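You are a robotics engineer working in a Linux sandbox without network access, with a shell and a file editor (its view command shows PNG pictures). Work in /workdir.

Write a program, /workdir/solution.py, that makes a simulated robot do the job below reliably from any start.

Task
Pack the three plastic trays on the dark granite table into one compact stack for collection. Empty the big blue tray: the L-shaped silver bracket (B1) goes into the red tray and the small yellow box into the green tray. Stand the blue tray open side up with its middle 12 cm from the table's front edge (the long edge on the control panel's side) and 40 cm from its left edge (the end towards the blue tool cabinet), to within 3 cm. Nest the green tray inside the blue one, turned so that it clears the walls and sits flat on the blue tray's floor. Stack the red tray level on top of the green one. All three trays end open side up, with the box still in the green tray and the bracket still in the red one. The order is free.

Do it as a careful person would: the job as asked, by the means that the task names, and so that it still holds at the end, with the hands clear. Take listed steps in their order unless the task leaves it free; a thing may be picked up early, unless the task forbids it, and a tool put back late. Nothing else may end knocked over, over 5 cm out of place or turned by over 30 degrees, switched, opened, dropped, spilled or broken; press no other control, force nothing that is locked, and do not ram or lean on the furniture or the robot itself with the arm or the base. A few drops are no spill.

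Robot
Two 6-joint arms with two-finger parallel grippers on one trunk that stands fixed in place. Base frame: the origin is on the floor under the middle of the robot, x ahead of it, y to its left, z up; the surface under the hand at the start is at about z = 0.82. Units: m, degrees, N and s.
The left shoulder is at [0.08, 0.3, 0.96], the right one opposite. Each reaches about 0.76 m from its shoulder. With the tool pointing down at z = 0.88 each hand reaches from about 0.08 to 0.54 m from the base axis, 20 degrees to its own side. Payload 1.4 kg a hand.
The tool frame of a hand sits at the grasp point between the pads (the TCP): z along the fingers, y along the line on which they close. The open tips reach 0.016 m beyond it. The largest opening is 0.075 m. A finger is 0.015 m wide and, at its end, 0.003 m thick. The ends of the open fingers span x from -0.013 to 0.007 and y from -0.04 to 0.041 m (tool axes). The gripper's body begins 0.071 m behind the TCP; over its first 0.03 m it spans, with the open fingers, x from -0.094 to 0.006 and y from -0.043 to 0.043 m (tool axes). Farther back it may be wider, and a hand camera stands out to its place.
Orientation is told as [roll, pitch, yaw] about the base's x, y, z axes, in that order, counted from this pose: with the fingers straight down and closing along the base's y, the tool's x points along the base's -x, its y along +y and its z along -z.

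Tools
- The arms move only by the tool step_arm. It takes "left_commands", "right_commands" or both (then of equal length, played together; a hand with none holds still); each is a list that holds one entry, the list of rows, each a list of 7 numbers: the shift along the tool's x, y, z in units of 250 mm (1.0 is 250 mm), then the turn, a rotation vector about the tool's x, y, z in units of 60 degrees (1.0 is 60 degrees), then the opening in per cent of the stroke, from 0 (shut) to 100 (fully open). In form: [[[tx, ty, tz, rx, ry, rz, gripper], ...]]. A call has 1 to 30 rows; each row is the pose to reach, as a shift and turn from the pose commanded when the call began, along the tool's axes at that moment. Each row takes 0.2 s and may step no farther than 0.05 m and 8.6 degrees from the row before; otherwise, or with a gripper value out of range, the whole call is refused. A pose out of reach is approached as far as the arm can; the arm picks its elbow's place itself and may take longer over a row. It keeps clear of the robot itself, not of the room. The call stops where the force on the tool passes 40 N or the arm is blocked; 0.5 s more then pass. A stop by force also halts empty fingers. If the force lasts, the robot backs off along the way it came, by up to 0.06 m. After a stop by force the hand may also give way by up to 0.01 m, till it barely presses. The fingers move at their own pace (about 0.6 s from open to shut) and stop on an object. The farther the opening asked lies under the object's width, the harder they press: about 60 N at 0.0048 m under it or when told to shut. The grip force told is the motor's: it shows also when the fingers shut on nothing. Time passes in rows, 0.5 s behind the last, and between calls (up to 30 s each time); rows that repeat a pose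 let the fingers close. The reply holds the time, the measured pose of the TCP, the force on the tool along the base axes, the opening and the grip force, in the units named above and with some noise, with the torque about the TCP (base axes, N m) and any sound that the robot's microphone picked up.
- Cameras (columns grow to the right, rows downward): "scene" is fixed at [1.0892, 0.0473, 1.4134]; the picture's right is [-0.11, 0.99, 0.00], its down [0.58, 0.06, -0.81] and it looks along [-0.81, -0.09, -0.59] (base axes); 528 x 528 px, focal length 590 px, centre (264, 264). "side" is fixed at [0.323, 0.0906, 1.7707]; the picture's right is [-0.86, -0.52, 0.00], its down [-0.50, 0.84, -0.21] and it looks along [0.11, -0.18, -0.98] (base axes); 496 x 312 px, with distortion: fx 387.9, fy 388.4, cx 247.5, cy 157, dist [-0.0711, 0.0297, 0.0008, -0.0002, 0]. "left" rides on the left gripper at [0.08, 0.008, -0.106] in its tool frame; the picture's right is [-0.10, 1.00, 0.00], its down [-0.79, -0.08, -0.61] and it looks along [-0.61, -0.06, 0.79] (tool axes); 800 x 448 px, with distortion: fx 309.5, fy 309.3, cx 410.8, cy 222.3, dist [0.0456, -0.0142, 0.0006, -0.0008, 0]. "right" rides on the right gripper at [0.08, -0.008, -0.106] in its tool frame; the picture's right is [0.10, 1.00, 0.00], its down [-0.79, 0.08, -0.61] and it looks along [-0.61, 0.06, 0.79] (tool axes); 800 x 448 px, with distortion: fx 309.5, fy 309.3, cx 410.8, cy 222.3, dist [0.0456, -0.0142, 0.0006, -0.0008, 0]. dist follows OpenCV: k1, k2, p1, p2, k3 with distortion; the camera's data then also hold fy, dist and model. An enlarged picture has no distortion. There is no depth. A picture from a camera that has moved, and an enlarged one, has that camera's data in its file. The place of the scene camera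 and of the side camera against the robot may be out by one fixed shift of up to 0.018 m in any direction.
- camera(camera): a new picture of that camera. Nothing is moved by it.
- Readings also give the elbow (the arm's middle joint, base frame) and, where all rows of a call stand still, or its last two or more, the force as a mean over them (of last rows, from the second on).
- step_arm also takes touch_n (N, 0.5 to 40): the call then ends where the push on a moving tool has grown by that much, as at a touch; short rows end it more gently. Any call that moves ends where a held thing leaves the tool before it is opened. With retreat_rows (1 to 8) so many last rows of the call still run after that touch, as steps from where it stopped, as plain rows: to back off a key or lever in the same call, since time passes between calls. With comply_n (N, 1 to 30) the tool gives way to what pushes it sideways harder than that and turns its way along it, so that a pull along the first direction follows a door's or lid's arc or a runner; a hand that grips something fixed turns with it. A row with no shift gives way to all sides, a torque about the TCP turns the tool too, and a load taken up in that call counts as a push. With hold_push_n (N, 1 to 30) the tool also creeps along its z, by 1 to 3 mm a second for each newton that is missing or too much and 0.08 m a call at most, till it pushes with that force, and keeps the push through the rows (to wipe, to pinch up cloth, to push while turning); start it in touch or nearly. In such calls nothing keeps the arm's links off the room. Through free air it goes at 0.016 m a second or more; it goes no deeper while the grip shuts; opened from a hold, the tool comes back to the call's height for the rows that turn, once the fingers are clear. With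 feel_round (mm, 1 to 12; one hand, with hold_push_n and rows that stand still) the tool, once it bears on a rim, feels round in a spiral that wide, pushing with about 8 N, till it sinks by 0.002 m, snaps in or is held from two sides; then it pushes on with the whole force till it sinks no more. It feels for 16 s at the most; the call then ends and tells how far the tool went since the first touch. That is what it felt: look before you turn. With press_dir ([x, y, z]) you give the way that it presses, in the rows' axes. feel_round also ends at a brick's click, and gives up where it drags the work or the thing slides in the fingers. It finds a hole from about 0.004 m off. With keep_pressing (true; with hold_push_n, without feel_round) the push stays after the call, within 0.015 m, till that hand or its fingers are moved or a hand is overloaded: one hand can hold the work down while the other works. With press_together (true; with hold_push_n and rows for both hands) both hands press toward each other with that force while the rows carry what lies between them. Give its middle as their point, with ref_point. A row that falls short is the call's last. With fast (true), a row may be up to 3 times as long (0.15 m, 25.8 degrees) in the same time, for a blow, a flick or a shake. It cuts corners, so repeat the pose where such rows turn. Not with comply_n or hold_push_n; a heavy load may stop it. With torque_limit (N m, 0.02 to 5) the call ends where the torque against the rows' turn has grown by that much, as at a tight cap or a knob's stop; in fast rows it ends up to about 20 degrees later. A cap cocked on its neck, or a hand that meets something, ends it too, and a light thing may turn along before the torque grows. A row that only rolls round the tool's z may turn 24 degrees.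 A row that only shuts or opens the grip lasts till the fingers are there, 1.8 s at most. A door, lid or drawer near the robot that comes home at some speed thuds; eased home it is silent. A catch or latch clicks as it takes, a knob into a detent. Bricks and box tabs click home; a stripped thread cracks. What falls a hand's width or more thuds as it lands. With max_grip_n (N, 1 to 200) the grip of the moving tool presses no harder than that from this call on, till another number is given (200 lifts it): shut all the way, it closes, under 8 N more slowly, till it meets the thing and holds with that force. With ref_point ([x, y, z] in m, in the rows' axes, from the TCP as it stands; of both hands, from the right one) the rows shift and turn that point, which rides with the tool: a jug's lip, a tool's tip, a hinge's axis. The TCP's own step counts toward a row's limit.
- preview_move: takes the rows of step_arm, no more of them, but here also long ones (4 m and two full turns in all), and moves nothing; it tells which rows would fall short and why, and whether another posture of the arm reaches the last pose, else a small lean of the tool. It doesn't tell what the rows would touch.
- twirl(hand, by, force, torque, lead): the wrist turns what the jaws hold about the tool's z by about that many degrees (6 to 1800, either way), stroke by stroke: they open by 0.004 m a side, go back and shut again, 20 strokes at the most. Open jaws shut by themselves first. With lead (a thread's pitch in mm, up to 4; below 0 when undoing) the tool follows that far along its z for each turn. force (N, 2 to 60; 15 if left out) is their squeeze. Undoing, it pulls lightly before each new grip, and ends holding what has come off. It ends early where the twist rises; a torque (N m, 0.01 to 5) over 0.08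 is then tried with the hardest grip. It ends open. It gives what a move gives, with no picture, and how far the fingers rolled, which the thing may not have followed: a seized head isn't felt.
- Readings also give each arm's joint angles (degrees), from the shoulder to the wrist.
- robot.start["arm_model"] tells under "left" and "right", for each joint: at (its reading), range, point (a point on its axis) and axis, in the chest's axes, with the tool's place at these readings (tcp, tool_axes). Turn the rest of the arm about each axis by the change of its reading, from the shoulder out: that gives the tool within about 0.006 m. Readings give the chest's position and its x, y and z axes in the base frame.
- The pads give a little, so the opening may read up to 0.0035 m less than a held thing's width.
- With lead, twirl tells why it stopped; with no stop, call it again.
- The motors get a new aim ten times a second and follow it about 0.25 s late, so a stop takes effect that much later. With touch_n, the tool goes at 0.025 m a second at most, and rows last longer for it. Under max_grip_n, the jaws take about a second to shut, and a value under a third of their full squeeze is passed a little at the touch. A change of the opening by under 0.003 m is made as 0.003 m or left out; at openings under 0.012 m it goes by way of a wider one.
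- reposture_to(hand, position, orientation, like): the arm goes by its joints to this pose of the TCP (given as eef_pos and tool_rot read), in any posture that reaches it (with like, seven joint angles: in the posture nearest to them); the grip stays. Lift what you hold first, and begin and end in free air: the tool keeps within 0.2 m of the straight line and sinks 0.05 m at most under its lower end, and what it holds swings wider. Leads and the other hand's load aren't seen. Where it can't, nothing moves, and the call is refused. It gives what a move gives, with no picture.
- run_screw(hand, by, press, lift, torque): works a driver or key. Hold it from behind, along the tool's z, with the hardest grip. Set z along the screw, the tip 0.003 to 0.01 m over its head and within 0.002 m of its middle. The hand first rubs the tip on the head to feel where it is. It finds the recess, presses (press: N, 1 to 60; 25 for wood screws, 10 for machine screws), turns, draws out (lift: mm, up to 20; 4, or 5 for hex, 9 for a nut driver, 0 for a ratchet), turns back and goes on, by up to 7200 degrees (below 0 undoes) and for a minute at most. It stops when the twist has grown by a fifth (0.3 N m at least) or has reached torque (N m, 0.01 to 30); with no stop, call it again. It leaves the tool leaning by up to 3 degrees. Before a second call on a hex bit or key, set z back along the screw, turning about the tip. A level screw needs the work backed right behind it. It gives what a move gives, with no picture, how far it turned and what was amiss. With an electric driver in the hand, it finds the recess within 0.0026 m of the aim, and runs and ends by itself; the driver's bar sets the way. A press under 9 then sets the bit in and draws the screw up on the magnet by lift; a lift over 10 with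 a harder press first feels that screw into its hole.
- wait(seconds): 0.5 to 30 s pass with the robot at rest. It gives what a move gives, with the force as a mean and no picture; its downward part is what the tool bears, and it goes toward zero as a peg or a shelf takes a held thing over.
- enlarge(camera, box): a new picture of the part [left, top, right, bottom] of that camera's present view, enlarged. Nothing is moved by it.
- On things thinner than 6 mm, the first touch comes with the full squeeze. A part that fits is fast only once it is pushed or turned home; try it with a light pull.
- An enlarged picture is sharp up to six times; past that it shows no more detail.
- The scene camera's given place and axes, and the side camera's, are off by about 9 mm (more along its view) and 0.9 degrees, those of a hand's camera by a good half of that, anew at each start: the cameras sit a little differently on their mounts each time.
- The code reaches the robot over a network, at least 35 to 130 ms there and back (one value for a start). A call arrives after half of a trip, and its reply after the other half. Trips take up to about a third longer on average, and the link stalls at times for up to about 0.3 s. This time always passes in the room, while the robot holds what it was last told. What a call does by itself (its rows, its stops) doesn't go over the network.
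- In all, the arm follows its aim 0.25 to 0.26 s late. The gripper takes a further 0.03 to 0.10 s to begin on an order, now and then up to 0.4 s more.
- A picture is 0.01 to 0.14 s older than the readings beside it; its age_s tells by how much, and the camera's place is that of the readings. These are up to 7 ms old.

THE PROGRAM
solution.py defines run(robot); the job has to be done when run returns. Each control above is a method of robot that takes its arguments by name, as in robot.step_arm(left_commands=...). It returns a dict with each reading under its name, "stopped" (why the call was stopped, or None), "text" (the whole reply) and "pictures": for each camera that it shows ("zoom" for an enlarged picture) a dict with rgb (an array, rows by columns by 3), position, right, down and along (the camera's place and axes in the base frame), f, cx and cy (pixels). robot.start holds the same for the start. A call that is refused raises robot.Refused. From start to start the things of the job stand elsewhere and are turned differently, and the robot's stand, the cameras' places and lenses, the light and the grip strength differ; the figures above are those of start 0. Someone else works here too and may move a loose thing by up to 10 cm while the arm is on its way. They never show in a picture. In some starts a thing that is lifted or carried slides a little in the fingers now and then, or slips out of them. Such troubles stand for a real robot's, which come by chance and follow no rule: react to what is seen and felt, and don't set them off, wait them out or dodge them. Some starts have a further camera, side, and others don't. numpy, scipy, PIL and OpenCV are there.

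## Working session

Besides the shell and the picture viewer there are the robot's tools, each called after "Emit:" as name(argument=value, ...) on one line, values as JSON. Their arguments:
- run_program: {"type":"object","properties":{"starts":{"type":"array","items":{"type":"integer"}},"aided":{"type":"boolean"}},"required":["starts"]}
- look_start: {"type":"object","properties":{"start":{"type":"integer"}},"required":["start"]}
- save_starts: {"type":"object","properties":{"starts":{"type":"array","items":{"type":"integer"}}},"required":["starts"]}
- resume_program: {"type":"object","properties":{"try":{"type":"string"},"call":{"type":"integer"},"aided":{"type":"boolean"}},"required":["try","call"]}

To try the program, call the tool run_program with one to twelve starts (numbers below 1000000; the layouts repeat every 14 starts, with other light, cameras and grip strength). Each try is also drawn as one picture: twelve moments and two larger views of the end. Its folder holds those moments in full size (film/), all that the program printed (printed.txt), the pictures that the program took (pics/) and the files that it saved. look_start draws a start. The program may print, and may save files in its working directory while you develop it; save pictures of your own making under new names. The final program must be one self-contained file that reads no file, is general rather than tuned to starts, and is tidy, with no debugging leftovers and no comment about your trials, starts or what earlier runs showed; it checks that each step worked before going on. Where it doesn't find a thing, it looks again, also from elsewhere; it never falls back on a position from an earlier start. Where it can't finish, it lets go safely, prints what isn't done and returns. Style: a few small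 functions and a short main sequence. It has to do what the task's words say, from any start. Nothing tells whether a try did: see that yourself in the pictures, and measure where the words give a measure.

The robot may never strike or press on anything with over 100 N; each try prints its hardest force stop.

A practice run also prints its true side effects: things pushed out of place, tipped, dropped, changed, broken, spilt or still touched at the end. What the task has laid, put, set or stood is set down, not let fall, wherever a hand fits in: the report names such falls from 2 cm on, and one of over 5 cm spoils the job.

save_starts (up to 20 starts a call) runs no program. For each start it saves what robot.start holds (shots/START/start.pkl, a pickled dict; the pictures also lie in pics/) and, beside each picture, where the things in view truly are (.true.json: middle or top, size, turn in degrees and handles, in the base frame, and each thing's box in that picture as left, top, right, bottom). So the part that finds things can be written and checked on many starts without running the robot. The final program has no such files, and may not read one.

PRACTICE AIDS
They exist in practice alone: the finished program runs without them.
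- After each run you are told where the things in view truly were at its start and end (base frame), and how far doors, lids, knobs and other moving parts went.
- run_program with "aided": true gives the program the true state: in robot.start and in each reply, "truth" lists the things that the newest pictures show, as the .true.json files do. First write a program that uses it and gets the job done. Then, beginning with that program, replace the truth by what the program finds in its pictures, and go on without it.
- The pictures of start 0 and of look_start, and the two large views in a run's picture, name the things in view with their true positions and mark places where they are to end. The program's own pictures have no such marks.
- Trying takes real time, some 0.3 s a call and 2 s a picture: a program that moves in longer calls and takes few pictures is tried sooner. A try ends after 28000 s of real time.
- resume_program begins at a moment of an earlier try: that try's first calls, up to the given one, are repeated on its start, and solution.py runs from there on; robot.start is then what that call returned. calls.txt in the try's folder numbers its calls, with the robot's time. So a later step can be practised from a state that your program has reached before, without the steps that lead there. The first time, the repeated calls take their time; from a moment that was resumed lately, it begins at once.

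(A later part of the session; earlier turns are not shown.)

View /workdir/runs/037_start70/film.png

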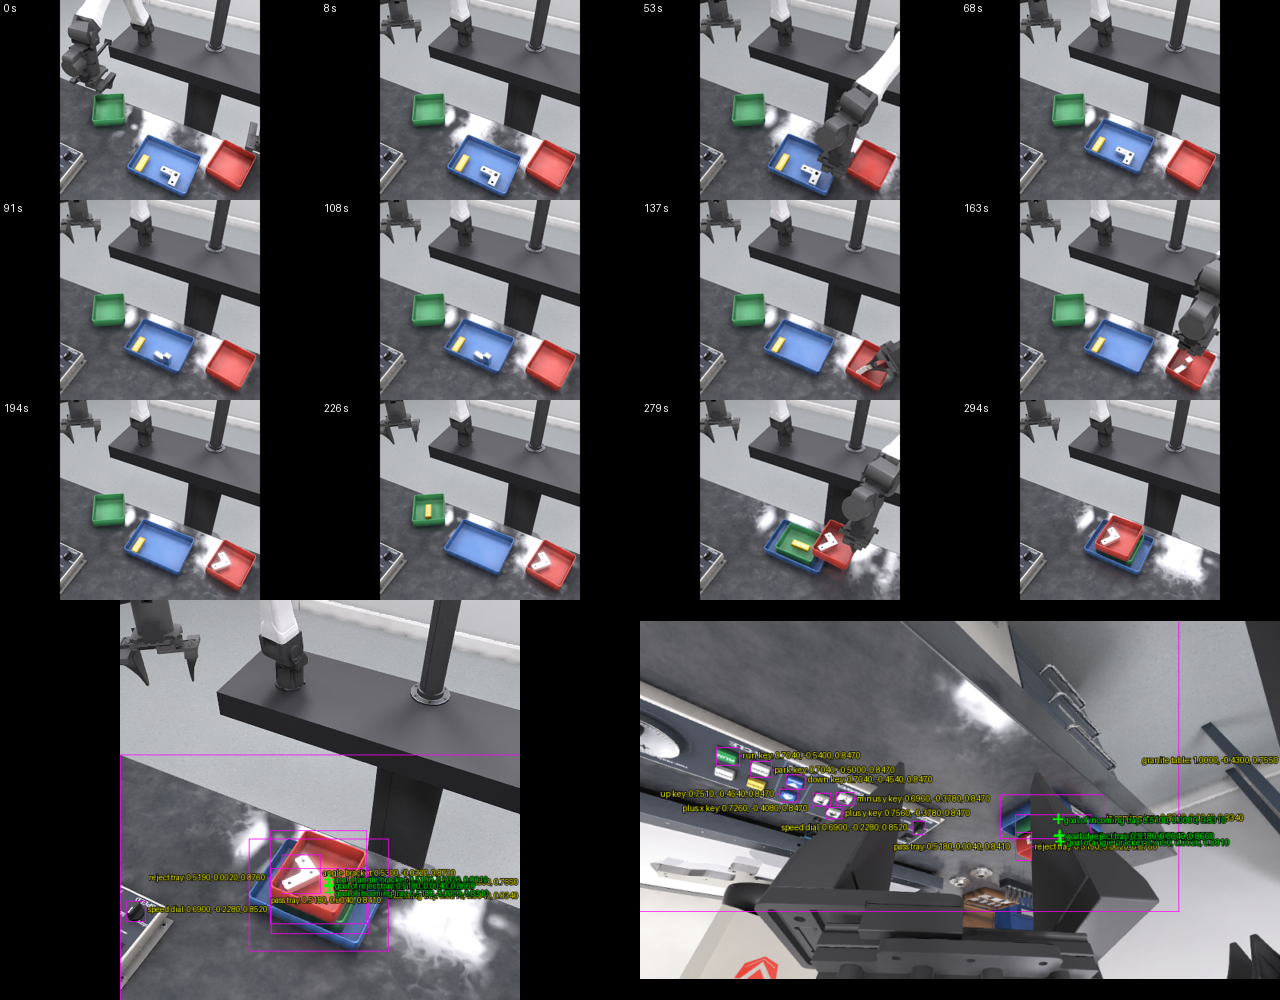

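View /workdir/runs/037_start75/film.png

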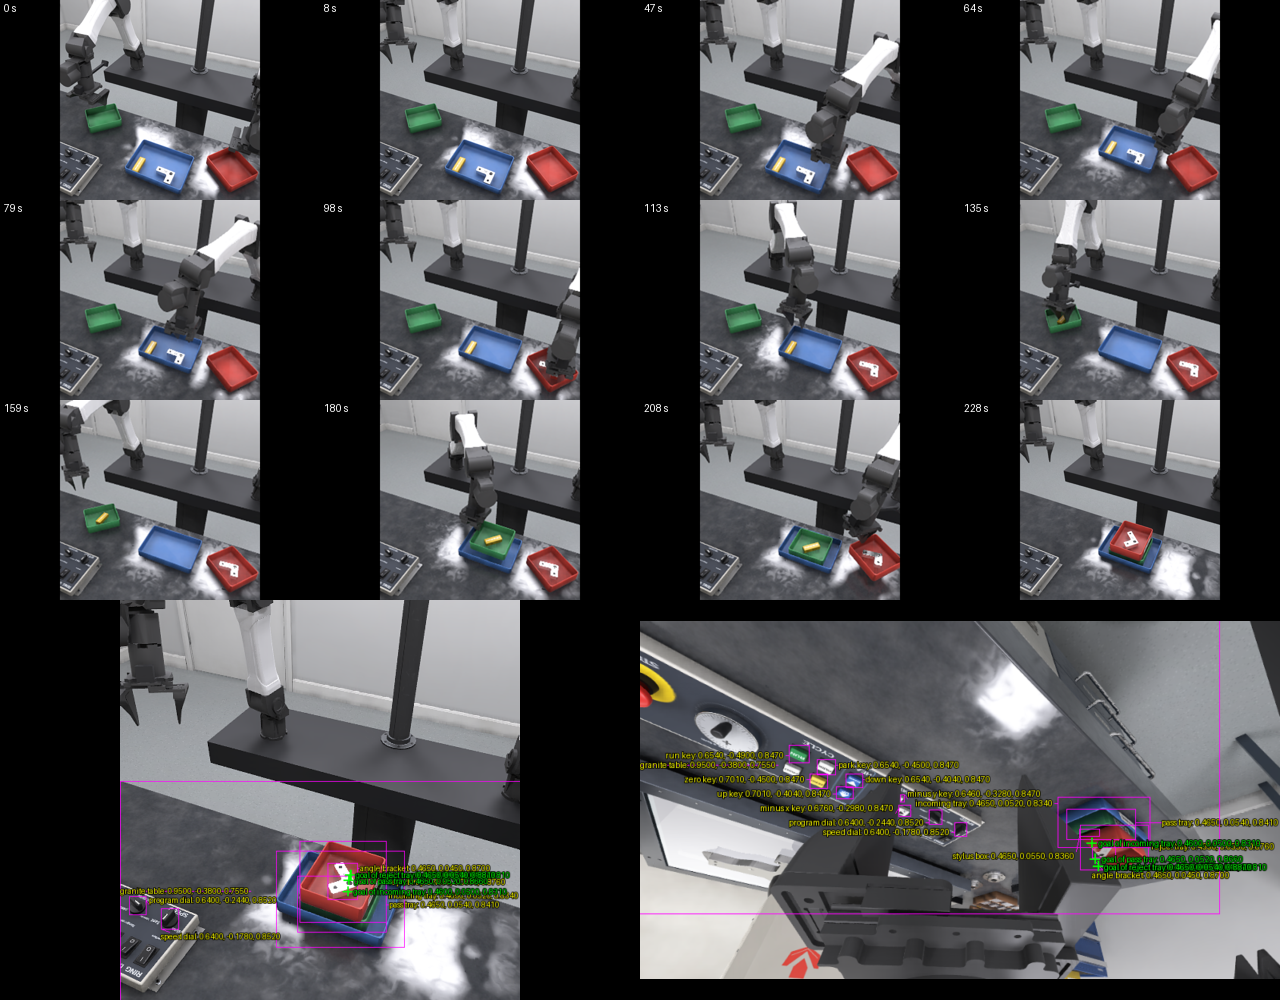

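```bash
cd /workdir; cat src/b_vision.py; grep -il "thud\|heard" runs/037_*/calls.txt
```

```text
# ---------------------------------------------------------------- things

class Thing:
    """Something to be moved. holds lists (x, y, tool yaw, width, cost) of the ways to pinch it.

    An item, which is a thing but no tray, can lie in a second way. flip scales its shape to that one.
    """

    def __init__(self, name, colour, size, contour, holds, flip=None):
        is_tray = self.is_tray = flip is None
        self.name, self.colour, self.size, self.holds, self.flip = name, colour, np.array(size), holds, flip
        ring = along(contour, 0.02, True)
        self.skin = np.vstack([at_height(ring, 0.001), at_height(ring, size[2] - 0.001)])
        ring = along(contour, 0.003, True)
        self.solid = at_height(np.vstack([ring, ring - WALL * np.sign(ring) if is_tray else filling(contour)]), size[2])
        self.headroom = 0.018 if is_tray else 0.04       # an item may swivel in the fingers and hang down
        self.pose = None       # None until it is found
        self.base = None       # the tray that it is in or on
        self.flat = False      # known to rest level on its base or on the table
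        self.lost = True       # not seen where it should be
        self.face = 1          # -1 while it lies upside down or on its side
        self.missed = []       # the ways in which it could not be taken

    @property
    def top(self):
        return transform(self.pose, self.skin)[:, 2].max()

    def rides_on(self, other):
        return self.base is not None and (self.base is other or self.base.rides_on(other))

    def turn_over(self):
        scale = np.array(self.flip, float) ** self.face
        self.face, self.size = -self.face, self.size * np.abs(scale)
        self.skin, self.solid = self.skin * scale, self.solid * scale
        self.holds = [(x, y * scale[1], yaw, width if yaw else width * abs(scale[1]), cost)
                      for x, y, yaw, width, cost in self.holds]

    def hides(self, eye, points):
        """Which of the points a wall or the floor of this tray hides from the eye."""
        eye = local(self.pose, eye)
        rays = local(self.pose, points) - eye + 1e-9

        def crossing(inset, bottom):
            half = self.size[:2] / 2 - inset
            low, high = (np.r_[-half, bottom] - eye) / rays, (np.r_[half, self.size[2]] - eye) / rays
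            return np.minimum(low, high).max(1), np.maximum(low, high).min(1)
        (enters, leaves), (enters_hollow, leaves_hollow) = crossing(0, 0), crossing(WALL, FLOOR - 0.001)
        strikes = np.where((enters_hollow <= enters) & (enters_hollow < leaves_hollow), leaves_hollow, enters)
        return (0 < enters) & (enters < leaves) & (strikes < 1)


def make_tray(colour, length, width, height):
    x, y = (length - WALL) / 2, (width - WALL) / 2
    holds = []
    for side, share in itertools.product((1, -1), (0, 0.3, -0.3, 0.55, -0.55)):
        cost = 10 * share ** 2
        holds += [(side * x, share * y, 90 * DEG, WALL, cost), (share * x, side * y, 0, WALL, cost)]
    return Thing(colour + " tray", colour, (length, width, height), rounded(length, width, 0.008), holds)


def make_box():
    holds = [(0, 0, 0, 0.022, 0), (0.015, 0, 0, 0.022, 2), (-0.015, 0, 0, 0.022, 2), (0, 0, 90 * DEG, 0.06, 5)]
    return Thing("yellow box", "yellow", (0.06, 0.022, 0.016), rounded(0.059, 0.021, 0.001), holds, (1, 8 / 11, 11 / 8))


def make_bracket():
    holds = [(-0.012, 0.017, 90 * DEG, 0.022, 0), (0.017, -0.008, 0, 0.018, 0),
             (-0.012, 0.006, 0, 0.046, 2), (0.007, -0.008, 90 * DEG, 0.06, 5),
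             (-0.015, 0.01, 90 * DEG, 0.022, 8), (0.013, -0.011, 0, 0.018, 8)]
    return Thing("bracket", "silver", (0.06, 0.046, 0.015), BRACKET_CONTOUR, holds, (1, -1, 1))


def rounded(length, width, radius):
    angles = (np.arange(4)[:, None] * 90 + np.linspace(0, 90, 4)) * DEG
    middles = (np.array([length, width]) / 2 - radius) * np.array([[1, 1], [-1, 1], [-1, -1], [1, -1]])
    return (middles[:, None] + radius * np.stack([np.cos(angles), np.sin(angles)], -1)).reshape(-1, 2)


def filling(contour):
    """Points within the contour."""
    polygon = contour.astype(np.float32)
    return [point for point in grid(0.04, 0.004).reshape(-1, 2) if cv2.pointPolygonTest(polygon, point, False) > 0]


def along(corners, spacing, closed=False):
    """Points on the line through the corners, at most spacing apart."""
    ends = np.roll(corners, -1, 0) if closed else corners[1:]
    return np.vstack([np.linspace(a, b, int(np.linalg.norm(b - a) / spacing) + 1, endpoint=False)
                      for a, b in zip(corners, ends)])


def grid(half, spacing):
    ticks = np.arange(-round(half / spacing), round(half / spacing) + 1) * spacing
    return np.stack(np.meshgrid(ticks, ticks), -1)


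def at_height(points, z):
    return np.concatenate([points, np.full(points.shape[:-1] + (1,), z)], -1)


def overlap(thing, pose, other, margin):
    """Whether the thing, seen from above at this pose, comes within margin of the other."""
    a = transform(pose, thing.skin + margin * np.sign(thing.skin) * [1, 1, 0])
    hulls = [cv2.convexHull(np.float32(1000 * points[:, :2])) for points in (a, transform(other.pose, other.skin))]
    return cv2.intersectConvexConvex(*hulls)[0] > 0


def straddles(item, tray):
    """Whether the item, seen from above, lies across a wall of the tray."""
    depths = (tray.size[:2] / 2 - np.abs(local(tray.pose, transform(item.pose, item.skin))[:, :2])).min(1)
    return depths.min() < -0.006 and depths.max() > 0.006


# ---------------------------------------------------------------- pictures

class View:
    """An undistorted picture. The camera sits at mount on a carrier whose pose may be refined."""

    def __init__(self, picture, pose, mount=np.eye(4)):
        self.pose, self.mount = pose, mount
        self.focal = np.array([picture["f"], picture.get("fy", picture["f"])])
        self.centre = np.array([picture["cx"], picture["cy"]])
        image = np.asarray(picture["rgb"], np.float32)
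        self.open = np.ones(image.shape[:2], np.float32)
        if "dist" in picture:
            lens = np.vstack([np.c_[np.diag(self.focal), self.centre], [0, 0, 1]])
            image, self.open = (cv2.undistort(part, lens, np.asarray(picture["dist"], float))
                                for part in (image, self.open))
        self.open = cv2.erode(self.open, np.ones((3, 3)), borderValue=0)
        self.image = white_balanced(cv2.GaussianBlur(image, (0, 0), 0.8))
        r, g, b = cv2.split(self.image)
        white, light = self.image.min(2), self.image.max(2) + 40
        # Each map passes 1 where a pixel has that colour.
        self.colours = {"red": (r - np.maximum(g, b)) / light / 0.25,
                        "green": np.minimum(g - r, 3 * (g - 0.8 * b)) / light / 0.16,
                        "blue": np.minimum(b - r, 3 * (b - g)) / light / 0.25,
                        "yellow": (np.minimum(r, g) - b) / light / 0.18,
                        "silver": white / np.maximum(0.7 * (light - 40), 1.3 * np.median(white) + 1)}

    @property
    def camera(self):
        return self.pose @ self.mount

    def pixels(self, points):
        inside = local(self.camera, points)
        return inside[..., :2] / np.maximum(inside[..., 2:], 1e-3) * self.focal + self.centre

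    def on_plane(self, pixels, z):
        """Where the pixels' rays meet the level plane at height z; far away if they never do."""
        rays = np.c_[(pixels - self.centre) / self.focal, np.ones(len(pixels))] @ self.camera[:3, :3].T
        eye = self.camera[:3, 3]
        return eye + rays * ((z - eye[2]) / np.minimum(rays[:, 2], -1e-3))[:, None]

    def cover(self, points):
        """Marks the convex hull of the points as blocking the view."""
        hull = cv2.convexHull(self.pixels(points).round().astype(np.int32))
        cv2.fillConvexPoly(self.open, hull, 0)
        cv2.polylines(self.open, [hull], True, 0, 7)

    def shows(self, points, trays):
        visible = sample(self.open, self.pixels(points)) > 0.99
        for tray in trays:
            visible &= ~tray.hides(self.camera[:3, 3], points)
        return visible


def white_balanced(image):
    some = image[::4, ::4].reshape(-1, 3)
    light = some.max(1)
    grey = some[(np.ptp(some, axis=1) < 0.25 * light) & (light > 50) & (light < 235)]
    return image / np.median(grey / grey.mean(1, keepdims=True), 0) if len(grey) else image


def sample(image, pixels):
    """The image's values at the pixels; zero outside it."""
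    flat = np.clip(pixels, -9, 9999).astype(np.float32).reshape(-1, 2)
    rows = np.resize(flat, (len(flat) // 256 + 1, 256, 2))
    values = cv2.remap(image, rows, None, cv2.INTER_LINEAR).reshape((-1,) + image.shape[2:])
    return values[:len(flat)].reshape(pixels.shape[:-1] + image.shape[2:])


def camera_pose(picture):
    return pose_at(picture["position"], np.c_[picture["right"], picture["down"], picture["along"]])


# ---------------------------------------------------------------- fitting outlines

Match = collections.namedtuple("Match", "score share pose")


def outline(view, thing, trays):
    """The visible points of the thing's silhouette, and its outward normals in the picture."""
    skin = transform(thing.pose, thing.skin)
    skin = skin[local(view.camera, skin)[:, 2] > 0.02]
    if len(skin) < 8:
        return np.zeros((0, 3)), np.zeros((0, 2))
    hull = cv2.convexHull(view.pixels(skin).astype(np.float32), returnPoints=False).ravel()
    points = along(skin[hull], thing.size[0] / 40, True)
    step = view.pixels(np.roll(points, -1, 0)) - view.pixels(points)
    normals = step[:, ::-1] * [1, -1] / (np.linalg.norm(step, axis=1, keepdims=True) + 1e-9)
    points = (points + np.roll(points, -1, 0)) / 2
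    keep = view.shows(points, [tray for tray in trays if tray is not thing])
    return points[keep], normals[keep]


def edges(view, thing, trays, reach):
    """The outline, and how many pixels out along each normal the thing's colour ends; NaN where it doesn't.

    Points where the colour ends only because another tray covers it are left out.
    """
    points, normals = outline(view, thing, trays)
    if not len(points):
        return points, normals, np.zeros(0)
    offsets = np.arange(-reach - 3, reach + 4)
    pixels = view.pixels(points)[:, None] + offsets[:, None] * normals[:, None]
    colour, free = sample(view.colours[thing.colour], pixels), sample(view.open, pixels) > 0.99
    ends = (colour[:, 3:-4] > 1) & (colour[:, 4:-3] <= 1) & free[:, 1:-6] & free[:, 6:-1]
    window = ends.shape[1] + 2 - ends[:, ::-1].argmax(1)[:, None] + np.arange(-2, 3)
    fall = np.take_along_axis(np.maximum(-np.diff(colour), 0), window, 1) ** 2 + 1e-9
    gaps = np.where(ends.any(1), (fall * (offsets[window] + 0.5)).sum(1) / fall.sum(1), np.nan)
    beyond = view.on_plane(view.pixels(points) + (np.nan_to_num(gaps)[:, None] + 3) * normals, points[:, 2])
    keep = view.shows(beyond, [tray for tray in trays if tray is not thing])
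    return points[keep], normals[keep], gaps[keep]


def slack(view, points):
    """By how many pixels an outline may miss at these points and still be right: a pixel and a millimetre."""
    return 1 + 0.001 * view.focal[0] / local(view.camera, points)[:, 2]


def agreement(view, thing, trays):
    """The share of the thing's visible outline that the picture bears out, and the count of such points."""
    points, _, gaps = edges(view, thing, trays, 4)
    count = np.sum(np.abs(gaps) < slack(view, points))
    return count / max(len(gaps), 1), count


def outline_equations(view, thing, trays, reach):
    """Weighted rows: the gap in pixels, and how a step of the thing or of the camera's carrier closes it."""
    points, normals, gaps = edges(view, thing, trays, reach)
    points, normals, gaps = (part[np.isfinite(gaps)] for part in (points, normals, gaps))
    inside = local(view.camera, points)
    slope = normals * view.focal / inside[:, 2:]
    slope = np.c_[slope, -(slope * inside[:, :2]).sum(1) / inside[:, 2]] @ view.camera[:3, :3].T
    by_thing, by_view = (np.c_[slope, np.cross(points - body.pose[:3, 3], slope)] for body in (thing, view))
    scale = np.maximum(reach / 3, 0.8 * slack(view, points))
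    weight = 1 / (1 + (gaps / scale) ** 2) / np.sqrt(scale) / 1.5
    rows = weight[:, None] * np.c_[gaps, by_thing, -by_view]
    # Blur makes all of an outline look a little wide or narrow, so what the gaps have in common counts less.
    total = weight @ weight + 1e-9
    rows -= (1 - (1 + total) ** -0.5) / total * np.outer(weight, weight @ rows)
    return rows[:, 0], rows[:, 1:7], rows[:, 7:]


def fit(sightings, priors, trays, reaches):
    """Moves the things and views in priors, {body: (pose, doubt)}, till the outlines match the pictures."""
    slot = {body: slice(6 * i, 6 * i + 6) for i, body in enumerate(priors)}
    for reach in reaches:
        rows = [np.diag(np.concatenate([1 / spread for _, spread in priors.values()]))]
        gaps = [difference(pose, body.pose) / spread for body, (pose, spread) in priors.items()]
        for view, thing in sightings:
            gap, by_thing, by_view = outline_equations(view, thing, trays, reach)
            rows.append(np.zeros((len(gap), 6 * len(priors))))
            gaps.append(gap)
            for body, block in ((thing, by_thing), (view, by_view)):
                if body in slot:
                    rows[-1][:, slot[body]] = block
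        step = np.linalg.lstsq(np.vstack(rows), np.concatenate(gaps), rcond=None)[0]
        for body in priors:
            body.pose = nudged(body.pose, step[slot[body]])


def follow(view, thing, trays, start, spread, reaches=WIDE_FIT, body=None):
    """Fits one body, by default the thing, from the pose start on and leaves it as it was. Returns a Match."""
    body = body or thing
    known, body.pose = body.pose, start
    fit([(view, thing)], {body: (start, spread)}, trays, reaches)
    share, count = agreement(view, thing, trays)
    pose, body.pose = body.pose, known
    return Match(share ** 3 * np.sqrt(count) if share > 0.6 and count > 25 else 0, share, pose)


def patches(view, thing, near, radius):
    """Places on the plane of the pose near, within radius of it, where the thing's colour shows."""
    mask = np.uint8((view.colours[thing.colour] > 1) & (view.open > 0.99))
    _, _, stats, middles = cv2.connectedComponentsWithStats(mask)
    areas, places = stats[1:, cv2.CC_STAT_AREA], view.on_plane(middles[1:], near[2, 3] + thing.size[2] / 2)
    close = (np.linalg.norm(places[:, :2] - near[:2, 3], axis=1) < radius) & (areas > 40)
    return at_height(places[close][np.argsort(-areas[close])[:3], :2], near[2, 3])


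def find_outline(view, thing, trays, near, radius, spread):
    """The best Match of the thing within radius of the pose near, turned any way."""
    starts = [level_pose(place, yaw_of(near) + yaw * DEG)
              for place in patches(view, thing, near, radius) for yaw in range(0, 180, 30)]
    matches = [follow(view, thing, trays, start, spread) for start in [near] + starts]
    best = max(matches, key=lambda match: match.score)
    crosswise = follow(view, thing, trays, best.pose @ level_pose([0, 0, 0], 90 * DEG), spread)
    best = max(best, crosswise, key=lambda match: match.score)
    if best.pose[:3, 0] @ near[:3, 0] < 0:
        return best._replace(pose=best.pose @ level_pose([0, 0, 0], np.pi))
    return best


# ---------------------------------------------------------------- the bracket, the fingers, the table

def bracket_pattern(face, yaw):
    """The bracket from above in millimetre pixels, bright with dark holes, and a mask round it."""
    def pixels(points):
        return np.int32(np.round((points * [1, face] @ turn([0, 0, yaw])[:2, :2].T * 1000 + 46) * 16))
    top = cv2.fillPoly(np.zeros((93, 93), np.uint8), [pixels(BRACKET_CONTOUR)], 255, cv2.LINE_AA, 4)
    mask = np.float32(cv2.dilate(np.uint8(top > 127), cv2.getStructuringElement(cv2.MORPH_ELLIPSE, (11, 11))))
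    for x, y, radius in BRACKET_HOLES:
        cv2.circle(top, pixels(np.array([x, y])), int(radius * 16000), 0, -1, cv2.LINE_AA, 4)
    return cv2.GaussianBlur(np.float32(top), (0, 0), 1.2) * mask / 255, mask


def match_bracket(view, trays, face, near, radius, yaws):
    """The best correlation of the bracket's pattern with the picture round the pose near, and its pose."""
    def total(image, kernel):
        return cv2.matchTemplate(image, kernel, cv2.TM_CCORR)
    points = transform(near, at_height(grid(radius + 0.046, 0.001), 0.015))
    seen = np.float32(view.shows(points.reshape(-1, 3), trays if radius < 0.02 else []).reshape(points.shape[:2]))
    white = seen * sample(view.image.min(2), view.pixels(points)) / 255
    best = 0, near
    for yaw in yaws:
        top, mask = bracket_pattern(face, yaw)
        count = total(seen, mask) + 1
        mean_white, mean_top = total(white, mask) / count, total(seen, top) / count
        spread_white = np.maximum(total(white ** 2, mask) / count - mean_white ** 2, 0.002)
        spread_top = np.maximum(total(seen, top ** 2) / count - mean_top ** 2, 0.05)
        score = (total(white, top) / count - mean_white * mean_top) / np.sqrt(spread_white * spread_top)
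        _, peak, _, place = cv2.minMaxLoc(score * np.minimum(count / mask.sum() / 0.75, 1))
        if peak > best[0]:
            best = peak, near @ level_pose(np.r_[np.array(place) / 1000 - radius, 0], yaw)
    return best


def find_bracket(view, bracket, trays, near, radius):
    """The bracket's pose as the picture shows it, within radius of near and by preference at near; or None."""
    fine, face = np.arange(-10, 11, 2) * DEG, bracket.face
    best, pose = match_bracket(view, trays, face, near, 0.012, fine)
    for side, least in ((face, 0), (-face, 0.8)):
        if radius and best < 0.8:
            _, rough = match_bracket(view, trays, side, near, radius, np.arange(0, 360, 12) * DEG)
            score, found = match_bracket(view, trays, side, rough, 0.012, fine)
            if score > max(best, least):
                best, pose, face = score, found, side
    if face != bracket.face:
        bracket.turn_over()
    return pose if best > 0.68 else None


def contents(view, tray, trays):
    """The area of the tray's opening that shows something other than its own colour; NaN if it is hidden."""
    points = grid(0.1, 0.002).reshape(-1, 2)
    points = points[np.all(np.abs(points) < tray.size[:2] / 2 - 0.008, axis=1)]
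    points = transform(tray.pose, at_height(points, tray.size[2]))
    seen = view.shows(points, [other for other in trays if other is not tray])
    foreign = seen & (sample(view.colours[tray.colour], view.pixels(points)) < 1)
    return foreign.sum() * 0.002 ** 2 if seen.mean() > 0.8 else np.nan


def upstanding(views, item):
    """The points near an item, too high for it to lie flat, at which the pictures agree that it is; or None."""
    plane = item.pose[:2, 3] + grid(0.08, 0.002).reshape(-1, 2)
    points = np.vstack([at_height(plane, TABLE_Z + z) for z in np.arange(0.022, 0.062, 0.002)])
    votes = sum(view.shows(points, []) * np.where(sample(view.colours[item.colour], view.pixels(points)) > 1, 1, -2)
                for view in views)
    points = points[votes >= 3]
    if len(points) > 30:
        middle = points[np.argmin(np.linalg.norm(points - np.median(points, 0), axis=1))]
        return points[np.linalg.norm(points - middle, axis=1) < 0.04]


def both_fingers(points, gap):
    return [(points + [0, gap / 2, 0]) * [1, side, 1] for side in (1, -1)]


def true_mount(views, gap):
    """A hand camera's mount, shifted till the fingers' outline lies on the edges in its pictures."""
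    view = views[0]
    line = along(np.vstack([FINGER_INNER[::-1], FINGER_OUTER]), 0.003)
    fingers = [local(view.mount, finger) for finger in both_fingers(line, gap)]
    steps = np.vstack([np.gradient(finger[:, :2] / finger[:, 2:], axis=0) for finger in fingers])
    normals = steps[:, ::-1] * [1, -1] / np.linalg.norm(steps, axis=1, keepdims=True)
    shift = np.zeros(3)
    for spacing, blur in ((0.0013, 1.3), (0.0002, 0.5)):
        shifts = shift + spacing * np.array(list(itertools.product(range(-10, 11), repeat=3))) * [1, 1, 2]
        points = np.vstack(fingers) - shifts[:, None]
        pixels = points[..., :2] / points[..., 2:] * view.focal + view.centre
        score = 0
        for each in views:
            image = cv2.GaussianBlur(np.log(each.image.mean(2) + 20), (0, 0), blur)
            slope = sample(np.dstack(np.gradient(image)[::-1]), pixels)
            score += np.tanh(np.abs((slope * normals).sum(-1)) / 0.08).mean(1)
        shift = shifts[np.argmax(score)]
    return view.mount @ pose_at(shift)


def table_edge(view, trays, start, span, turns):
    """The first long straight edge met on the table's plane along the x axis of the pose start.

    Returns a pose on it, with x pointing off the table, or None. span is the stretch of y looked at.
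    """
    image = np.log(view.image.mean(2) + 20)
    outward, sideways = np.arange(0, 0.45, 0.001), np.arange(*span, 0.003)
    plane = at_height(np.stack(np.meshgrid(outward, sideways), -1), 0)
    scores = []
    for yaw in turns:
        points = transform(start @ level_pose([0, 0, 0], yaw), plane)
        seen = view.shows(points.reshape(-1, 3), trays).reshape(points.shape[:2])
        seen = cv2.erode(np.uint8(seen), np.ones((3, 11)))
        slope = np.gradient(cv2.blur(sample(image, view.pixels(points)), (1, 7)), axis=1)
        scores.append((seen * np.tanh(np.abs(slope) / 0.03) ** 2).sum(0) / np.maximum(seen.sum(0), 60))
    best = np.max(scores, 0)
    if best.max() < 0.45:
        return None
    first = np.argmax(best > max(0.45, 0.7 * best.max()))
    first += np.argmax(best[first:first + 8])
    return start @ level_pose([0, 0, 0], turns[np.argmax(scores, 0)[first]]) @ pose_at([outward[first], 0, 0])
```

Emit:
run_program(starts=[1077,2078,3079,4080,5081,6082,7083,8084,9085,10086,11087,12088])

```text
start 1077: the program ran to its end; ended at 201 s after 135 calls; force stops 0; side effects: none; picture: runs/038_start1077/film.png
truly, at the start (base frame, m): angle bracket middle [0.619, 0.044, 0.831], turned -90.0 degrees; reject tray middle [0.528, 0.302, 0.837], turned -29.0 degrees; stylus box middle [0.616, -0.046, 0.832], turned 0.0 degrees; pass tray middle [0.529, -0.184, 0.837], turned 87.0 degrees; incoming tray middle [0.586, 0.016, 0.834], turned -90.0 degrees; granite table middle [0.95, -0.43, 0.755], turned -90.0 degrees; program dial middle [0.64, -0.294, 0.852], turned to 0.0 degrees (shut 0.0, open 150.0); speed dial middle [0.64, -0.228, 0.852], turned to 75.0 degrees (shut 0.0, open 150.0); minus y key middle [0.646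, -0.378, 0.847], slid to -0.0 (shut 0.0, open 0.003); minus x key middle [0.676, -0.348, 0.847], slid to -0.0 (shut 0.0, open 0.003); plus x key middle [0.676, -0.408, 0.847], slid to -0.0 (shut 0.0, open 0.003); down key middle [0.654, -0.454, 0.847], slid to -0.0 (shut 0.0, open 0.003); back light switch middle [0.706, -0.29, 0.846], turned to -11.0 degrees (shut -11.0, open 11.0); dome light switch middle [0.706, -0.255, 0.846], turned to -11.0 degrees (shut -11.0, open 11.0); plus y key middle [0.706, -0.378, 0.847], slid to -0.0 (shut 0.0, open 0.003); ring light switch middle [0.706, -0.22, 0.846], turned to 11.0 degrees (shut -11.0, open 11.0)
truly, at the end (base frame, m): angle bracket middle [0.468, 0.021, 0.87], turned 43.0 degrees; reject tray middle [0.464, 0.008, 0.876], turned -1.0 degrees; stylus box middle [0.464, 0.009, 0.836], turned -1.0 degrees; pass tray middle [0.462, 0.008, 0.841], turned 89.0 degrees; incoming tray middle [0.46, 0.006, 0.834], turned -91.0 degrees; granite table middle [0.95, -0.43, 0.755], turned -90.0 degrees; minus y key middle [0.646, -0.378, 0.847], slid to -0.0 (shut 0.0, open 0.003); program dial middle [0.64, -0.294, 0.852], turned to 0.0 degrees (shut 0.0, open 150.0); down key middle [0.654, -0.454, 0.847], slid to -0.0 (shut 0.0, open 0.003); speed dial middle [0.64, -0.228, 0.852], turned to 75.0 degrees (shut 0.0, open 150.0); minus x key middle [0.676, -0.348, 0.847], slid to -0.0 (shut 0.0, open 0.003); plus x key middle [0.676, -0.408, 0.847], slid to -0.0 (shut 0.0, open 0.003); park key middle [0.654, -0.5, 0.847], slid to -0.0 (shut 0.0, open 0.003); run key middle [0.654, -0.54, 0.847], slid to -0.0 (shut 0.0, open 0.003); plus y key middle [0.706, -0.378, 0.847], slid to -0.0 (shut 0.0, open 0.003); up key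 middle [0.701, -0.454, 0.847], slid to -0.0 (shut 0.0, open 0.003)
truly, parts that move: program dial turns from 0 (shut) to 150 (open) degrees: 0 at the start, 0 to 0 on the way, 0 at the end; speed dial turns from 0 (shut) to 150 (open) degrees: 75 at the start, 75 to 75 on the way, 75 at the end; minus y key slides from 0 (shut) to 3 (open) mm: -0 at the start, -0 to -0 on the way, -0 at the end; minus x key slides from 0 (shut) to 3 (open) mm: -0 at the start, -0 to -0 on the way, -0 at the end; plus x key slides from 0 (shut) to 3 (open) mm: -0 at the start, -0 to -0 on the way, -0 at the end; down key slides from 0 (shut) to 3 (open) mm: -0 at the start, -0 to -0 on the way, -0 at the end; back light switch turns from -11 (shut) to 11 (open) degrees: -11 at the start, -11 to -11 on the way, -11 at the end; dome light switch turns from -11 (shut) to 11 (open) degrees: -11 at the start, -11 to -11 on the way, -11 at the end
The trays are stacked, with the box in the green one and the bracket in the red one.

start 2078: the program ran to its end; ended at 216 s after 141 calls; force stops 0; side effects: none; picture: runs/038_start2078/film.png
truly, at the start (base frame, m): angle bracket middle [0.632, -0.025, 0.831], turned -90.0 degrees; reject tray middle [0.499, 0.166, 0.837], turned 124.0 degrees; stylus box middle [0.629, -0.115, 0.832], turned 0.0 degrees; pass tray middle [0.518, -0.331, 0.837], turned 20.0 degrees; incoming tray middle [0.599, -0.053, 0.834], turned -90.0 degrees; granite table middle [0.95, -0.48, 0.755], turned -90.0 degrees; speed dial middle [0.64, -0.278, 0.852], turned to 75.0 degrees (shut 0.0, open 150.0); program dial middle [0.64, -0.344, 0.852], turned to 0.0 degrees (shut 0.0, open 150.0); minus y key middle [0.646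, -0.428, 0.847], slid to -0.0 (shut 0.0, open 0.003); minus x key middle [0.676, -0.398, 0.847], slid to -0.0 (shut 0.0, open 0.003); dome light switch middle [0.706, -0.305, 0.846], turned to -11.0 degrees (shut -11.0, open 11.0); back light switch middle [0.706, -0.34, 0.846], turned to -11.0 degrees (shut -11.0, open 11.0); ring light switch middle [0.706, -0.27, 0.846], turned to 11.0 degrees (shut -11.0, open 11.0); plus x key middle [0.676, -0.458, 0.847], slid to -0.0 (shut 0.0, open 0.003); down key middle [0.654, -0.504, 0.847], slid to -0.0 (shut 0.0, open 0.003); plus y key middle [0.706, -0.428, 0.847], slid to -0.0 (shut 0.0, open 0.003)
truly, at the end (base frame, m): angle bracket middle [0.456, -0.05, 0.87], turned 135.0 degrees; reject tray middle [0.469, -0.049, 0.876], turned 0.0 degrees; stylus box middle [0.469, -0.046, 0.836], turned 44.0 degrees; pass tray middle [0.468, -0.047, 0.841], turned 90.0 degrees; incoming tray middle [0.465, -0.048, 0.834], turned -90.0 degrees; granite table middle [0.95, -0.48, 0.755], turned -90.0 degrees; program dial middle [0.64, -0.344, 0.852], turned to 0.0 degrees (shut 0.0, open 150.0); minus y key middle [0.646, -0.428, 0.847], slid to -0.0 (shut 0.0, open 0.003); speed dial middle [0.64, -0.278, 0.852], turned to 75.0 degrees (shut 0.0, open 150.0); minus x key middle [0.676, -0.398, 0.847], slid to -0.0 (shut 0.0, open 0.003); down key middle [0.654, -0.504, 0.847], slid to -0.0 (shut 0.0, open 0.003); plus x key middle [0.676, -0.458, 0.847], slid to -0.0 (shut 0.0, open 0.003); park key middle [0.654, -0.55, 0.847], slid to -0.0 (shut 0.0, open 0.003); back light switch middle [0.706, -0.34, 0.846], turned to -11.0 degrees (shut -11.0, open 11.0); plus y key middle [0.706, -0.428, 0.847], slid to -0.0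 (shut 0.0, open 0.003); dome light switch middle [0.706, -0.305, 0.846], turned to -11.0 degrees (shut -11.0, open 11.0)
truly, parts that move: speed dial turns from 0 (shut) to 150 (open) degrees: 75 at the start, 75 to 75 on the way, 75 at the end; program dial turns from 0 (shut) to 150 (open) degrees: 0 at the start, 0 to 0 on the way, 0 at the end; minus y key slides from 0 (shut) to 3 (open) mm: -0 at the start, -0 to -0 on the way, -0 at the end; minus x key slides from 0 (shut) to 3 (open) mm: -0 at the start, -0 to -0 on the way, -0 at the end; dome light switch turns from -11 (shut) to 11 (open) degrees: -11 at the start, -11 to -11 on the way, -11 at the end; back light switch turns from -11 (shut) to 11 (open) degrees: -11 at the start, -11 to -11 on the way, -11 at the end; ring light switch turns from -11 (shut) to 11 (open) degrees: 11 at the start, 11 to 11 on the way, 11 at the end; plus x key slides from 0 (shut) to 3 (open) mm: -0 at the start, -0 to -0 on the way, -0 at the end
The trays are stacked, with the box in the green one and the bracket in the red one.

start 3079: the program ran to its end; ended at 264 s after 174 calls; force stops 0; side effects: none; picture: runs/038_start3079/film.png
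truly, at the start (base frame, m): angle bracket middle [0.619, 0.044, 0.831], turned -90.0 degrees; reject tray middle [0.528, 0.302, 0.837], turned -29.0 degrees; stylus box middle [0.616, -0.046, 0.832], turned 0.0 degrees; pass tray middle [0.529, -0.184, 0.837], turned 87.0 degrees; incoming tray middle [0.586, 0.016, 0.834], turned -90.0 degrees; granite table middle [0.95, -0.43, 0.755], turned -90.0 degrees; program dial middle [0.64, -0.294, 0.852], turned to 0.0 degrees (shut 0.0, open 150.0); speed dial middle [0.64, -0.228, 0.852], turned to 75.0 degrees (shut 0.0, open 150.0); minus y key middle [0.646, -0.378, 0.847], slid to -0.0 (shut 0.0, open 0.003); minus x key middle [0.676, -0.348, 0.847], slid to -0.0 (shut 0.0, open 0.003); plus x key middle [0.676, -0.408, 0.847], slid to -0.0 (shut 0.0, open 0.003); down key middle [0.654, -0.454, 0.847], slid to -0.0 (shut 0.0, open 0.003); back light switch middle [0.706, -0.29, 0.846], turned to -11.0 degrees (shut -11.0, open 11.0); dome light switch middle [0.706, -0.255, 0.846], turned to -11.0 degrees (shut -11.0, open 11.0); plus y key middle [0.706, -0.378, 0.847], slid to -0.0 (shut 0.0, open 0.003); ring light switch middle [0.706, -0.22, 0.846], turned to 11.0 degrees (shut -11.0, open 11.0)
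truly, at the end (base frame, m): angle bracket middle [0.471, 0.02, 0.87], turned 45.0 degrees; reject tray middle [0.468, 0.006, 0.876], turned 0.0 degrees; stylus box middle [0.465, 0.009, 0.836], turned -1.0 degrees; pass tray middle [0.465, 0.006, 0.841], turned 90.0 degrees; incoming tray middle [0.464, 0.003, 0.834], turned -90.0 degrees; granite table middle [0.95, -0.43, 0.755], turned -90.0 degrees; minus y key middle [0.646, -0.378, 0.847], slid to -0.0 (shut 0.0, open 0.003); program dial middle [0.64, -0.294, 0.852], turned to 0.0 degrees (shut 0.0, open 150.0); down key middle [0.654, -0.454, 0.847], slid to -0.0 (shut 0.0, open 0.003); speed dial middle [0.64, -0.228, 0.852], turned to 75.0 degrees (shut 0.0, open 150.0); minus x key middle [0.676, -0.348, 0.847], slid to -0.0 (shut 0.0, open 0.003); plus x key middle [0.676, -0.408, 0.847], slid to -0.0 (shut 0.0, open 0.003); park key middle [0.654, -0.5, 0.847], slid to -0.0 (shut 0.0, open 0.003); run key middle [0.654, -0.54, 0.847], slid to -0.0 (shut 0.0, open 0.003); plus y key middle [0.706, -0.378, 0.847], slid to -0.0 (shut 0.0, open 0.003); up key middle [0.701, -0.454, 0.847], slid to -0.0 (shut 0.0, open 0.003)
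truly, parts that move: program dial turns from 0 (shut) to 150 (open) degrees: 0 at the start, 0 to 0 on the way, 0 at the end; speed dial turns from 0 (shut) to 150 (open) degrees: 75 at the start, 75 to 75 on the way, 75 at the end; minus y key slides from 0 (shut) to 3 (open) mm: -0 at the start, -0 to -0 on the way, -0 at the end; minus x key slides from 0 (shut) to 3 (open) mm: -0 at the start, -0 to -0 on the way, -0 at the end; plus x key slides from 0 (shut) to 3 (open) mm: -0 at the start, -0 to -0 on the way, -0 at the end; down key slides from 0 (shut) to 3 (open) mm: -0 at the start, -0 to -0 on the way, -0 at the end; back light switch turns from -11 (shut) to 11 (open) degrees: -11 at the start, -11 to -11 on the way, -11 at the end; dome light switch turns from -11 (shut) to 11 (open) degrees: -11 at the start, -11 to -11 on the way, -11 at the end
The blue tray slipped out of the fingers.
The green tray slipped out of the fingers.
The trays are stacked, with the box in the green one and the bracket in the red one.

start 4080: the program ran to its end; ended at 243 s after 158 calls; force stops 0; side effects: none; picture: runs/038_start4080/film.png
truly, at the start (base frame, m): angle bracket middle [0.632, -0.025, 0.831], turned -90.0 degrees; reject tray middle [0.499, 0.166, 0.837], turned 124.0 degrees; stylus box middle [0.629, -0.115, 0.832], turned 0.0 degrees; pass tray middle [0.518, -0.331, 0.837], turned 20.0 degrees; incoming tray middle [0.599, -0.053, 0.834], turned -90.0 degrees; granite table middle [0.95, -0.48, 0.755], turned -90.0 degrees; speed dial middle [0.64, -0.278, 0.852], turned to 75.0 degrees (shut 0.0, open 150.0); program dial middle [0.64, -0.344, 0.852], turned to 0.0 degrees (shut 0.0, open 150.0); minus y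 key middle [0.646, -0.428, 0.847], slid to -0.0 (shut 0.0, open 0.003); minus x key middle [0.676, -0.398, 0.847], slid to -0.0 (shut 0.0, open 0.003); dome light switch middle [0.706, -0.305, 0.846], turned to -11.0 degrees (shut -11.0, open 11.0); back light switch middle [0.706, -0.34, 0.846], turned to -11.0 degrees (shut -11.0, open 11.0); ring light switch middle [0.706, -0.27, 0.846], turned to 11.0 degrees (shut -11.0, open 11.0); plus x key middle [0.676, -0.458, 0.847], slid to -0.0 (shut 0.0, open 0.003); down key middle [0.654, -0.504, 0.847], slid to -0.0 (shut 0.0, open 0.003); plus y key middle [0.706, -0.428, 0.847], slid to -0.0 (shut 0.0, open 0.003)
truly, at the end (base frame, m): angle bracket middle [0.461, -0.057, 0.87], turned -134.0 degrees; reject tray middle [0.464, -0.043, 0.876], turned 0.0 degrees; stylus box middle [0.467, -0.036, 0.836], turned 42.0 degrees; pass tray middle [0.466, -0.043, 0.841], turned 90.0 degrees; incoming tray middle [0.462, -0.046, 0.834], turned -90.0 degrees; granite table middle [0.95, -0.48, 0.755], turned -90.0 degrees; program dial middle [0.64, -0.344, 0.852], turned to 0.0 degrees (shut 0.0, open 150.0); minus y key middle [0.646, -0.428, 0.847], slid to -0.0 (shut 0.0, open 0.003); speed dial middle [0.64, -0.278, 0.852], turned to 75.0 degrees (shut 0.0, open 150.0); minus x key middle [0.676, -0.398, 0.847], slid to -0.0 (shut 0.0, open 0.003); down key middle [0.654, -0.504, 0.847], slid to -0.0 (shut 0.0, open 0.003); plus x key middle [0.676, -0.458, 0.847], slid to -0.0 (shut 0.0, open 0.003); park key middle [0.654, -0.55, 0.847], slid to -0.0 (shut 0.0, open 0.003); back light switch middle [0.706, -0.34, 0.846], turned to -11.0 degrees (shut -11.0, open 11.0); plus y key middle [0.706, -0.428, 0.847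], slid to -0.0 (shut 0.0, open 0.003); dome light switch middle [0.706, -0.305, 0.846], turned to -11.0 degrees (shut -11.0, open 11.0)
truly, parts that move: speed dial turns from 0 (shut) to 150 (open) degrees: 75 at the start, 75 to 75 on the way, 75 at the end; program dial turns from 0 (shut) to 150 (open) degrees: 0 at the start, 0 to 0 on the way, 0 at the end; minus y key slides from 0 (shut) to 3 (open) mm: -0 at the start, -0 to -0 on the way, -0 at the end; minus x key slides from 0 (shut) to 3 (open) mm: -0 at the start, -0 to -0 on the way, -0 at the end; dome light switch turns from -11 (shut) to 11 (open) degrees: -11 at the start, -11 to -11 on the way, -11 at the end; back light switch turns from -11 (shut) to 11 (open) degrees: -11 at the start, -11 to -11 on the way, -11 at the end; ring light switch turns from -11 (shut) to 11 (open) degrees: 11 at the start, 11 to 11 on the way, 11 at the end; plus x key slides from 0 (shut) to 3 (open) mm: -0 at the start, -0 to -0 on the way, -0 at the end
The green tray slipped out of the fingers.
The trays are stacked, with the box in the green one and the bracket in the red one.

start 5081: the program ran to its end; ended at 217 s after 146 calls; force stops 0; side effects: none; picture: runs/038_start5081/film.png
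truly, at the start (base frame, m): angle bracket middle [0.619, 0.044, 0.831], turned -90.0 degrees; reject tray middle [0.528, 0.302, 0.837], turned -29.0 degrees; stylus box middle [0.616, -0.046, 0.832], turned 0.0 degrees; pass tray middle [0.529, -0.184, 0.837], turned 87.0 degrees; incoming tray middle [0.586, 0.016, 0.834], turned -90.0 degrees; granite table middle [0.95, -0.43, 0.755], turned -90.0 degrees; program dial middle [0.64, -0.294, 0.852], turned to 0.0 degrees (shut 0.0, open 150.0); speed dial middle [0.64, -0.228, 0.852], turned to 75.0 degrees (shut 0.0, open 150.0); minus y key middle [0.646, -0.378, 0.847], slid to -0.0 (shut 0.0, open 0.003); minus x key middle [0.676, -0.348, 0.847], slid to -0.0 (shut 0.0, open 0.003); plus x key middle [0.676, -0.408, 0.847], slid to -0.0 (shut 0.0, open 0.003); down key middle [0.654, -0.454, 0.847], slid to -0.0 (shut 0.0, open 0.003); back light switch middle [0.706, -0.29, 0.846], turned to -11.0 degrees (shut -11.0, open 11.0); dome light switch middle [0.706, -0.255, 0.846], turned to -11.0 degrees (shut -11.0, open 11.0); plus y key middle [0.706, -0.378, 0.847], slid to -0.0 (shut 0.0, open 0.003); ring light switch middle [0.706, -0.22, 0.846], turned to 11.0 degrees (shut -11.0, open 11.0)
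truly, at the end (base frame, m): angle bracket middle [0.472, 0.0, 0.87], turned -90.0 degrees; reject tray middle [0.463, 0.005, 0.876], turned 0.0 degrees; stylus box middle [0.462, 0.004, 0.836], turned -1.0 degrees; pass tray middle [0.462, 0.006, 0.841], turned 89.0 degrees; incoming tray middle [0.461, 0.004, 0.834], turned -91.0 degrees; granite table middle [0.95, -0.43, 0.755], turned -90.0 degrees; minus y key middle [0.646, -0.378, 0.847], slid to -0.0 (shut 0.0, open 0.003); program dial middle [0.64, -0.294, 0.852], turned to 0.0 degrees (shut 0.0, open 150.0); down key middle [0.654, -0.454, 0.847], slid to -0.0 (shut 0.0, open 0.003); speed dial middle [0.64, -0.228, 0.852], turned to 75.0 degrees (shut 0.0, open 150.0); minus x key middle [0.676, -0.348, 0.847], slid to -0.0 (shut 0.0, open 0.003); plus x key middle [0.676, -0.408, 0.847], slid to -0.0 (shut 0.0, open 0.003); park key middle [0.654, -0.5, 0.847], slid to -0.0 (shut 0.0, open 0.003); run key middle [0.654, -0.54, 0.847], slid to -0.0 (shut 0.0, open 0.003); plus y key middle [0.706, -0.378, 0.847], slid to -0.0 (shut 0.0, open 0.003); up key middle [0.701, -0.454, 0.847], slid to -0.0 (shut 0.0, open 0.003)
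truly, parts that move: program dial turns from 0 (shut) to 150 (open) degrees: 0 at the start, 0 to 0 on the way, 0 at the end; speed dial turns from 0 (shut) to 150 (open) degrees: 75 at the start, 75 to 75 on the way, 75 at the end; minus y key slides from 0 (shut) to 3 (open) mm: -0 at the start, -0 to -0 on the way, -0 at the end; minus x key slides from 0 (shut) to 3 (open) mm: -0 at the start, -0 to -0 on the way, -0 at the end; plus x key slides from 0 (shut) to 3 (open) mm: -0 at the start, -0 to -0 on the way, -0 at the end; down key slides from 0 (shut) to 3 (open) mm: -0 at the start, -0 to -0 on the way, -0 at the end; back light switch turns from -11 (shut) to 11 (open) degrees: -11 at the start, -11 to -11 on the way, -11 at the end; dome light switch turns from -11 (shut) to 11 (open) degrees: -11 at the start, -11 to -11 on the way, -11 at the end
The trays are stacked, with the box in the green one and the bracket in the red one.

start 6082: the program ran to its end; ended at 203 s after 131 calls; force stops 0; side effects: none; picture: runs/038_start6082/film.png
truly, at the start (base frame, m): angle bracket middle [0.632, -0.025, 0.831], turned -90.0 degrees; reject tray middle [0.499, 0.166, 0.837], turned 124.0 degrees; stylus box middle [0.629, -0.115, 0.832], turned 0.0 degrees; pass tray middle [0.518, -0.331, 0.837], turned 20.0 degrees; incoming tray middle [0.599, -0.053, 0.834], turned -90.0 degrees; granite table middle [0.95, -0.48, 0.755], turned -90.0 degrees; speed dial middle [0.64, -0.278, 0.852], turned to 75.0 degrees (shut 0.0, open 150.0); program dial middle [0.64, -0.344, 0.852], turned to 0.0 degrees (shut 0.0, open 150.0); minus y key middle [0.646, -0.428, 0.847], slid to -0.0 (shut 0.0, open 0.003); minus x key middle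 [0.676, -0.398, 0.847], slid to -0.0 (shut 0.0, open 0.003); dome light switch middle [0.706, -0.305, 0.846], turned to -11.0 degrees (shut -11.0, open 11.0); back light switch middle [0.706, -0.34, 0.846], turned to -11.0 degrees (shut -11.0, open 11.0); ring light switch middle [0.706, -0.27, 0.846], turned to 11.0 degrees (shut -11.0, open 11.0); plus x key middle [0.676, -0.458, 0.847], slid to -0.0 (shut 0.0, open 0.003); down key middle [0.654, -0.504, 0.847], slid to -0.0 (shut 0.0, open 0.003); plus y key middle [0.706, -0.428, 0.847], slid to -0.0 (shut 0.0, open 0.003)
truly, at the end (base frame, m): angle bracket middle [0.451, -0.052, 0.87], turned 134.0 degrees; reject tray middle [0.465, -0.051, 0.876], turned -1.0 degrees; stylus box middle [0.467, -0.049, 0.836], turned 44.0 degrees; pass tray middle [0.466, -0.048, 0.841], turned 89.0 degrees; incoming tray middle [0.464, -0.048, 0.834], turned -90.0 degrees; granite table middle [0.95, -0.48, 0.755], turned -90.0 degrees; program dial middle [0.64, -0.344, 0.852], turned to 0.0 degrees (shut 0.0, open 150.0); minus y key middle [0.646, -0.428, 0.847], slid to -0.0 (shut 0.0, open 0.003); speed dial middle [0.64, -0.278, 0.852], turned to 75.0 degrees (shut 0.0, open 150.0); minus x key middle [0.676, -0.398, 0.847], slid to -0.0 (shut 0.0, open 0.003); down key middle [0.654, -0.504, 0.847], slid to -0.0 (shut 0.0, open 0.003); plus x key middle [0.676, -0.458, 0.847], slid to -0.0 (shut 0.0, open 0.003); park key middle [0.654, -0.55, 0.847], slid to -0.0 (shut 0.0, open 0.003); back light switch middle [0.706, -0.34, 0.846], turned to -11.0 degrees (shut -11.0, open 11.0); plus y key middle [0.706, -0.428, 0.847], slid to -0.0 (shut 0.0, open 0.003); dome light switch middle [0.706, -0.305, 0.846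], turned to -11.0 degrees (shut -11.0, open 11.0)
truly, parts that move: speed dial turns from 0 (shut) to 150 (open) degrees: 75 at the start, 75 to 75 on the way, 75 at the end; program dial turns from 0 (shut) to 150 (open) degrees: 0 at the start, 0 to 0 on the way, 0 at the end; minus y key slides from 0 (shut) to 3 (open) mm: -0 at the start, -0 to -0 on the way, -0 at the end; minus x key slides from 0 (shut) to 3 (open) mm: -0 at the start, -0 to -0 on the way, -0 at the end; dome light switch turns from -11 (shut) to 11 (open) degrees: -11 at the start, -11 to -11 on the way, -11 at the end; back light switch turns from -11 (shut) to 11 (open) degrees: -11 at the start, -11 to -11 on the way, -11 at the end; ring light switch turns from -11 (shut) to 11 (open) degrees: 11 at the start, 11 to 11 on the way, 11 at the end; plus x key slides from 0 (shut) to 3 (open) mm: -0 at the start, -0 to -0 on the way, -0 at the end
The trays are stacked, with the box in the green one and the bracket in the red one.

start 7083: the program ran to its end; ended at 211 s after 140 calls; force stops 0; side effects: none; picture: runs/038_start7083/film.png
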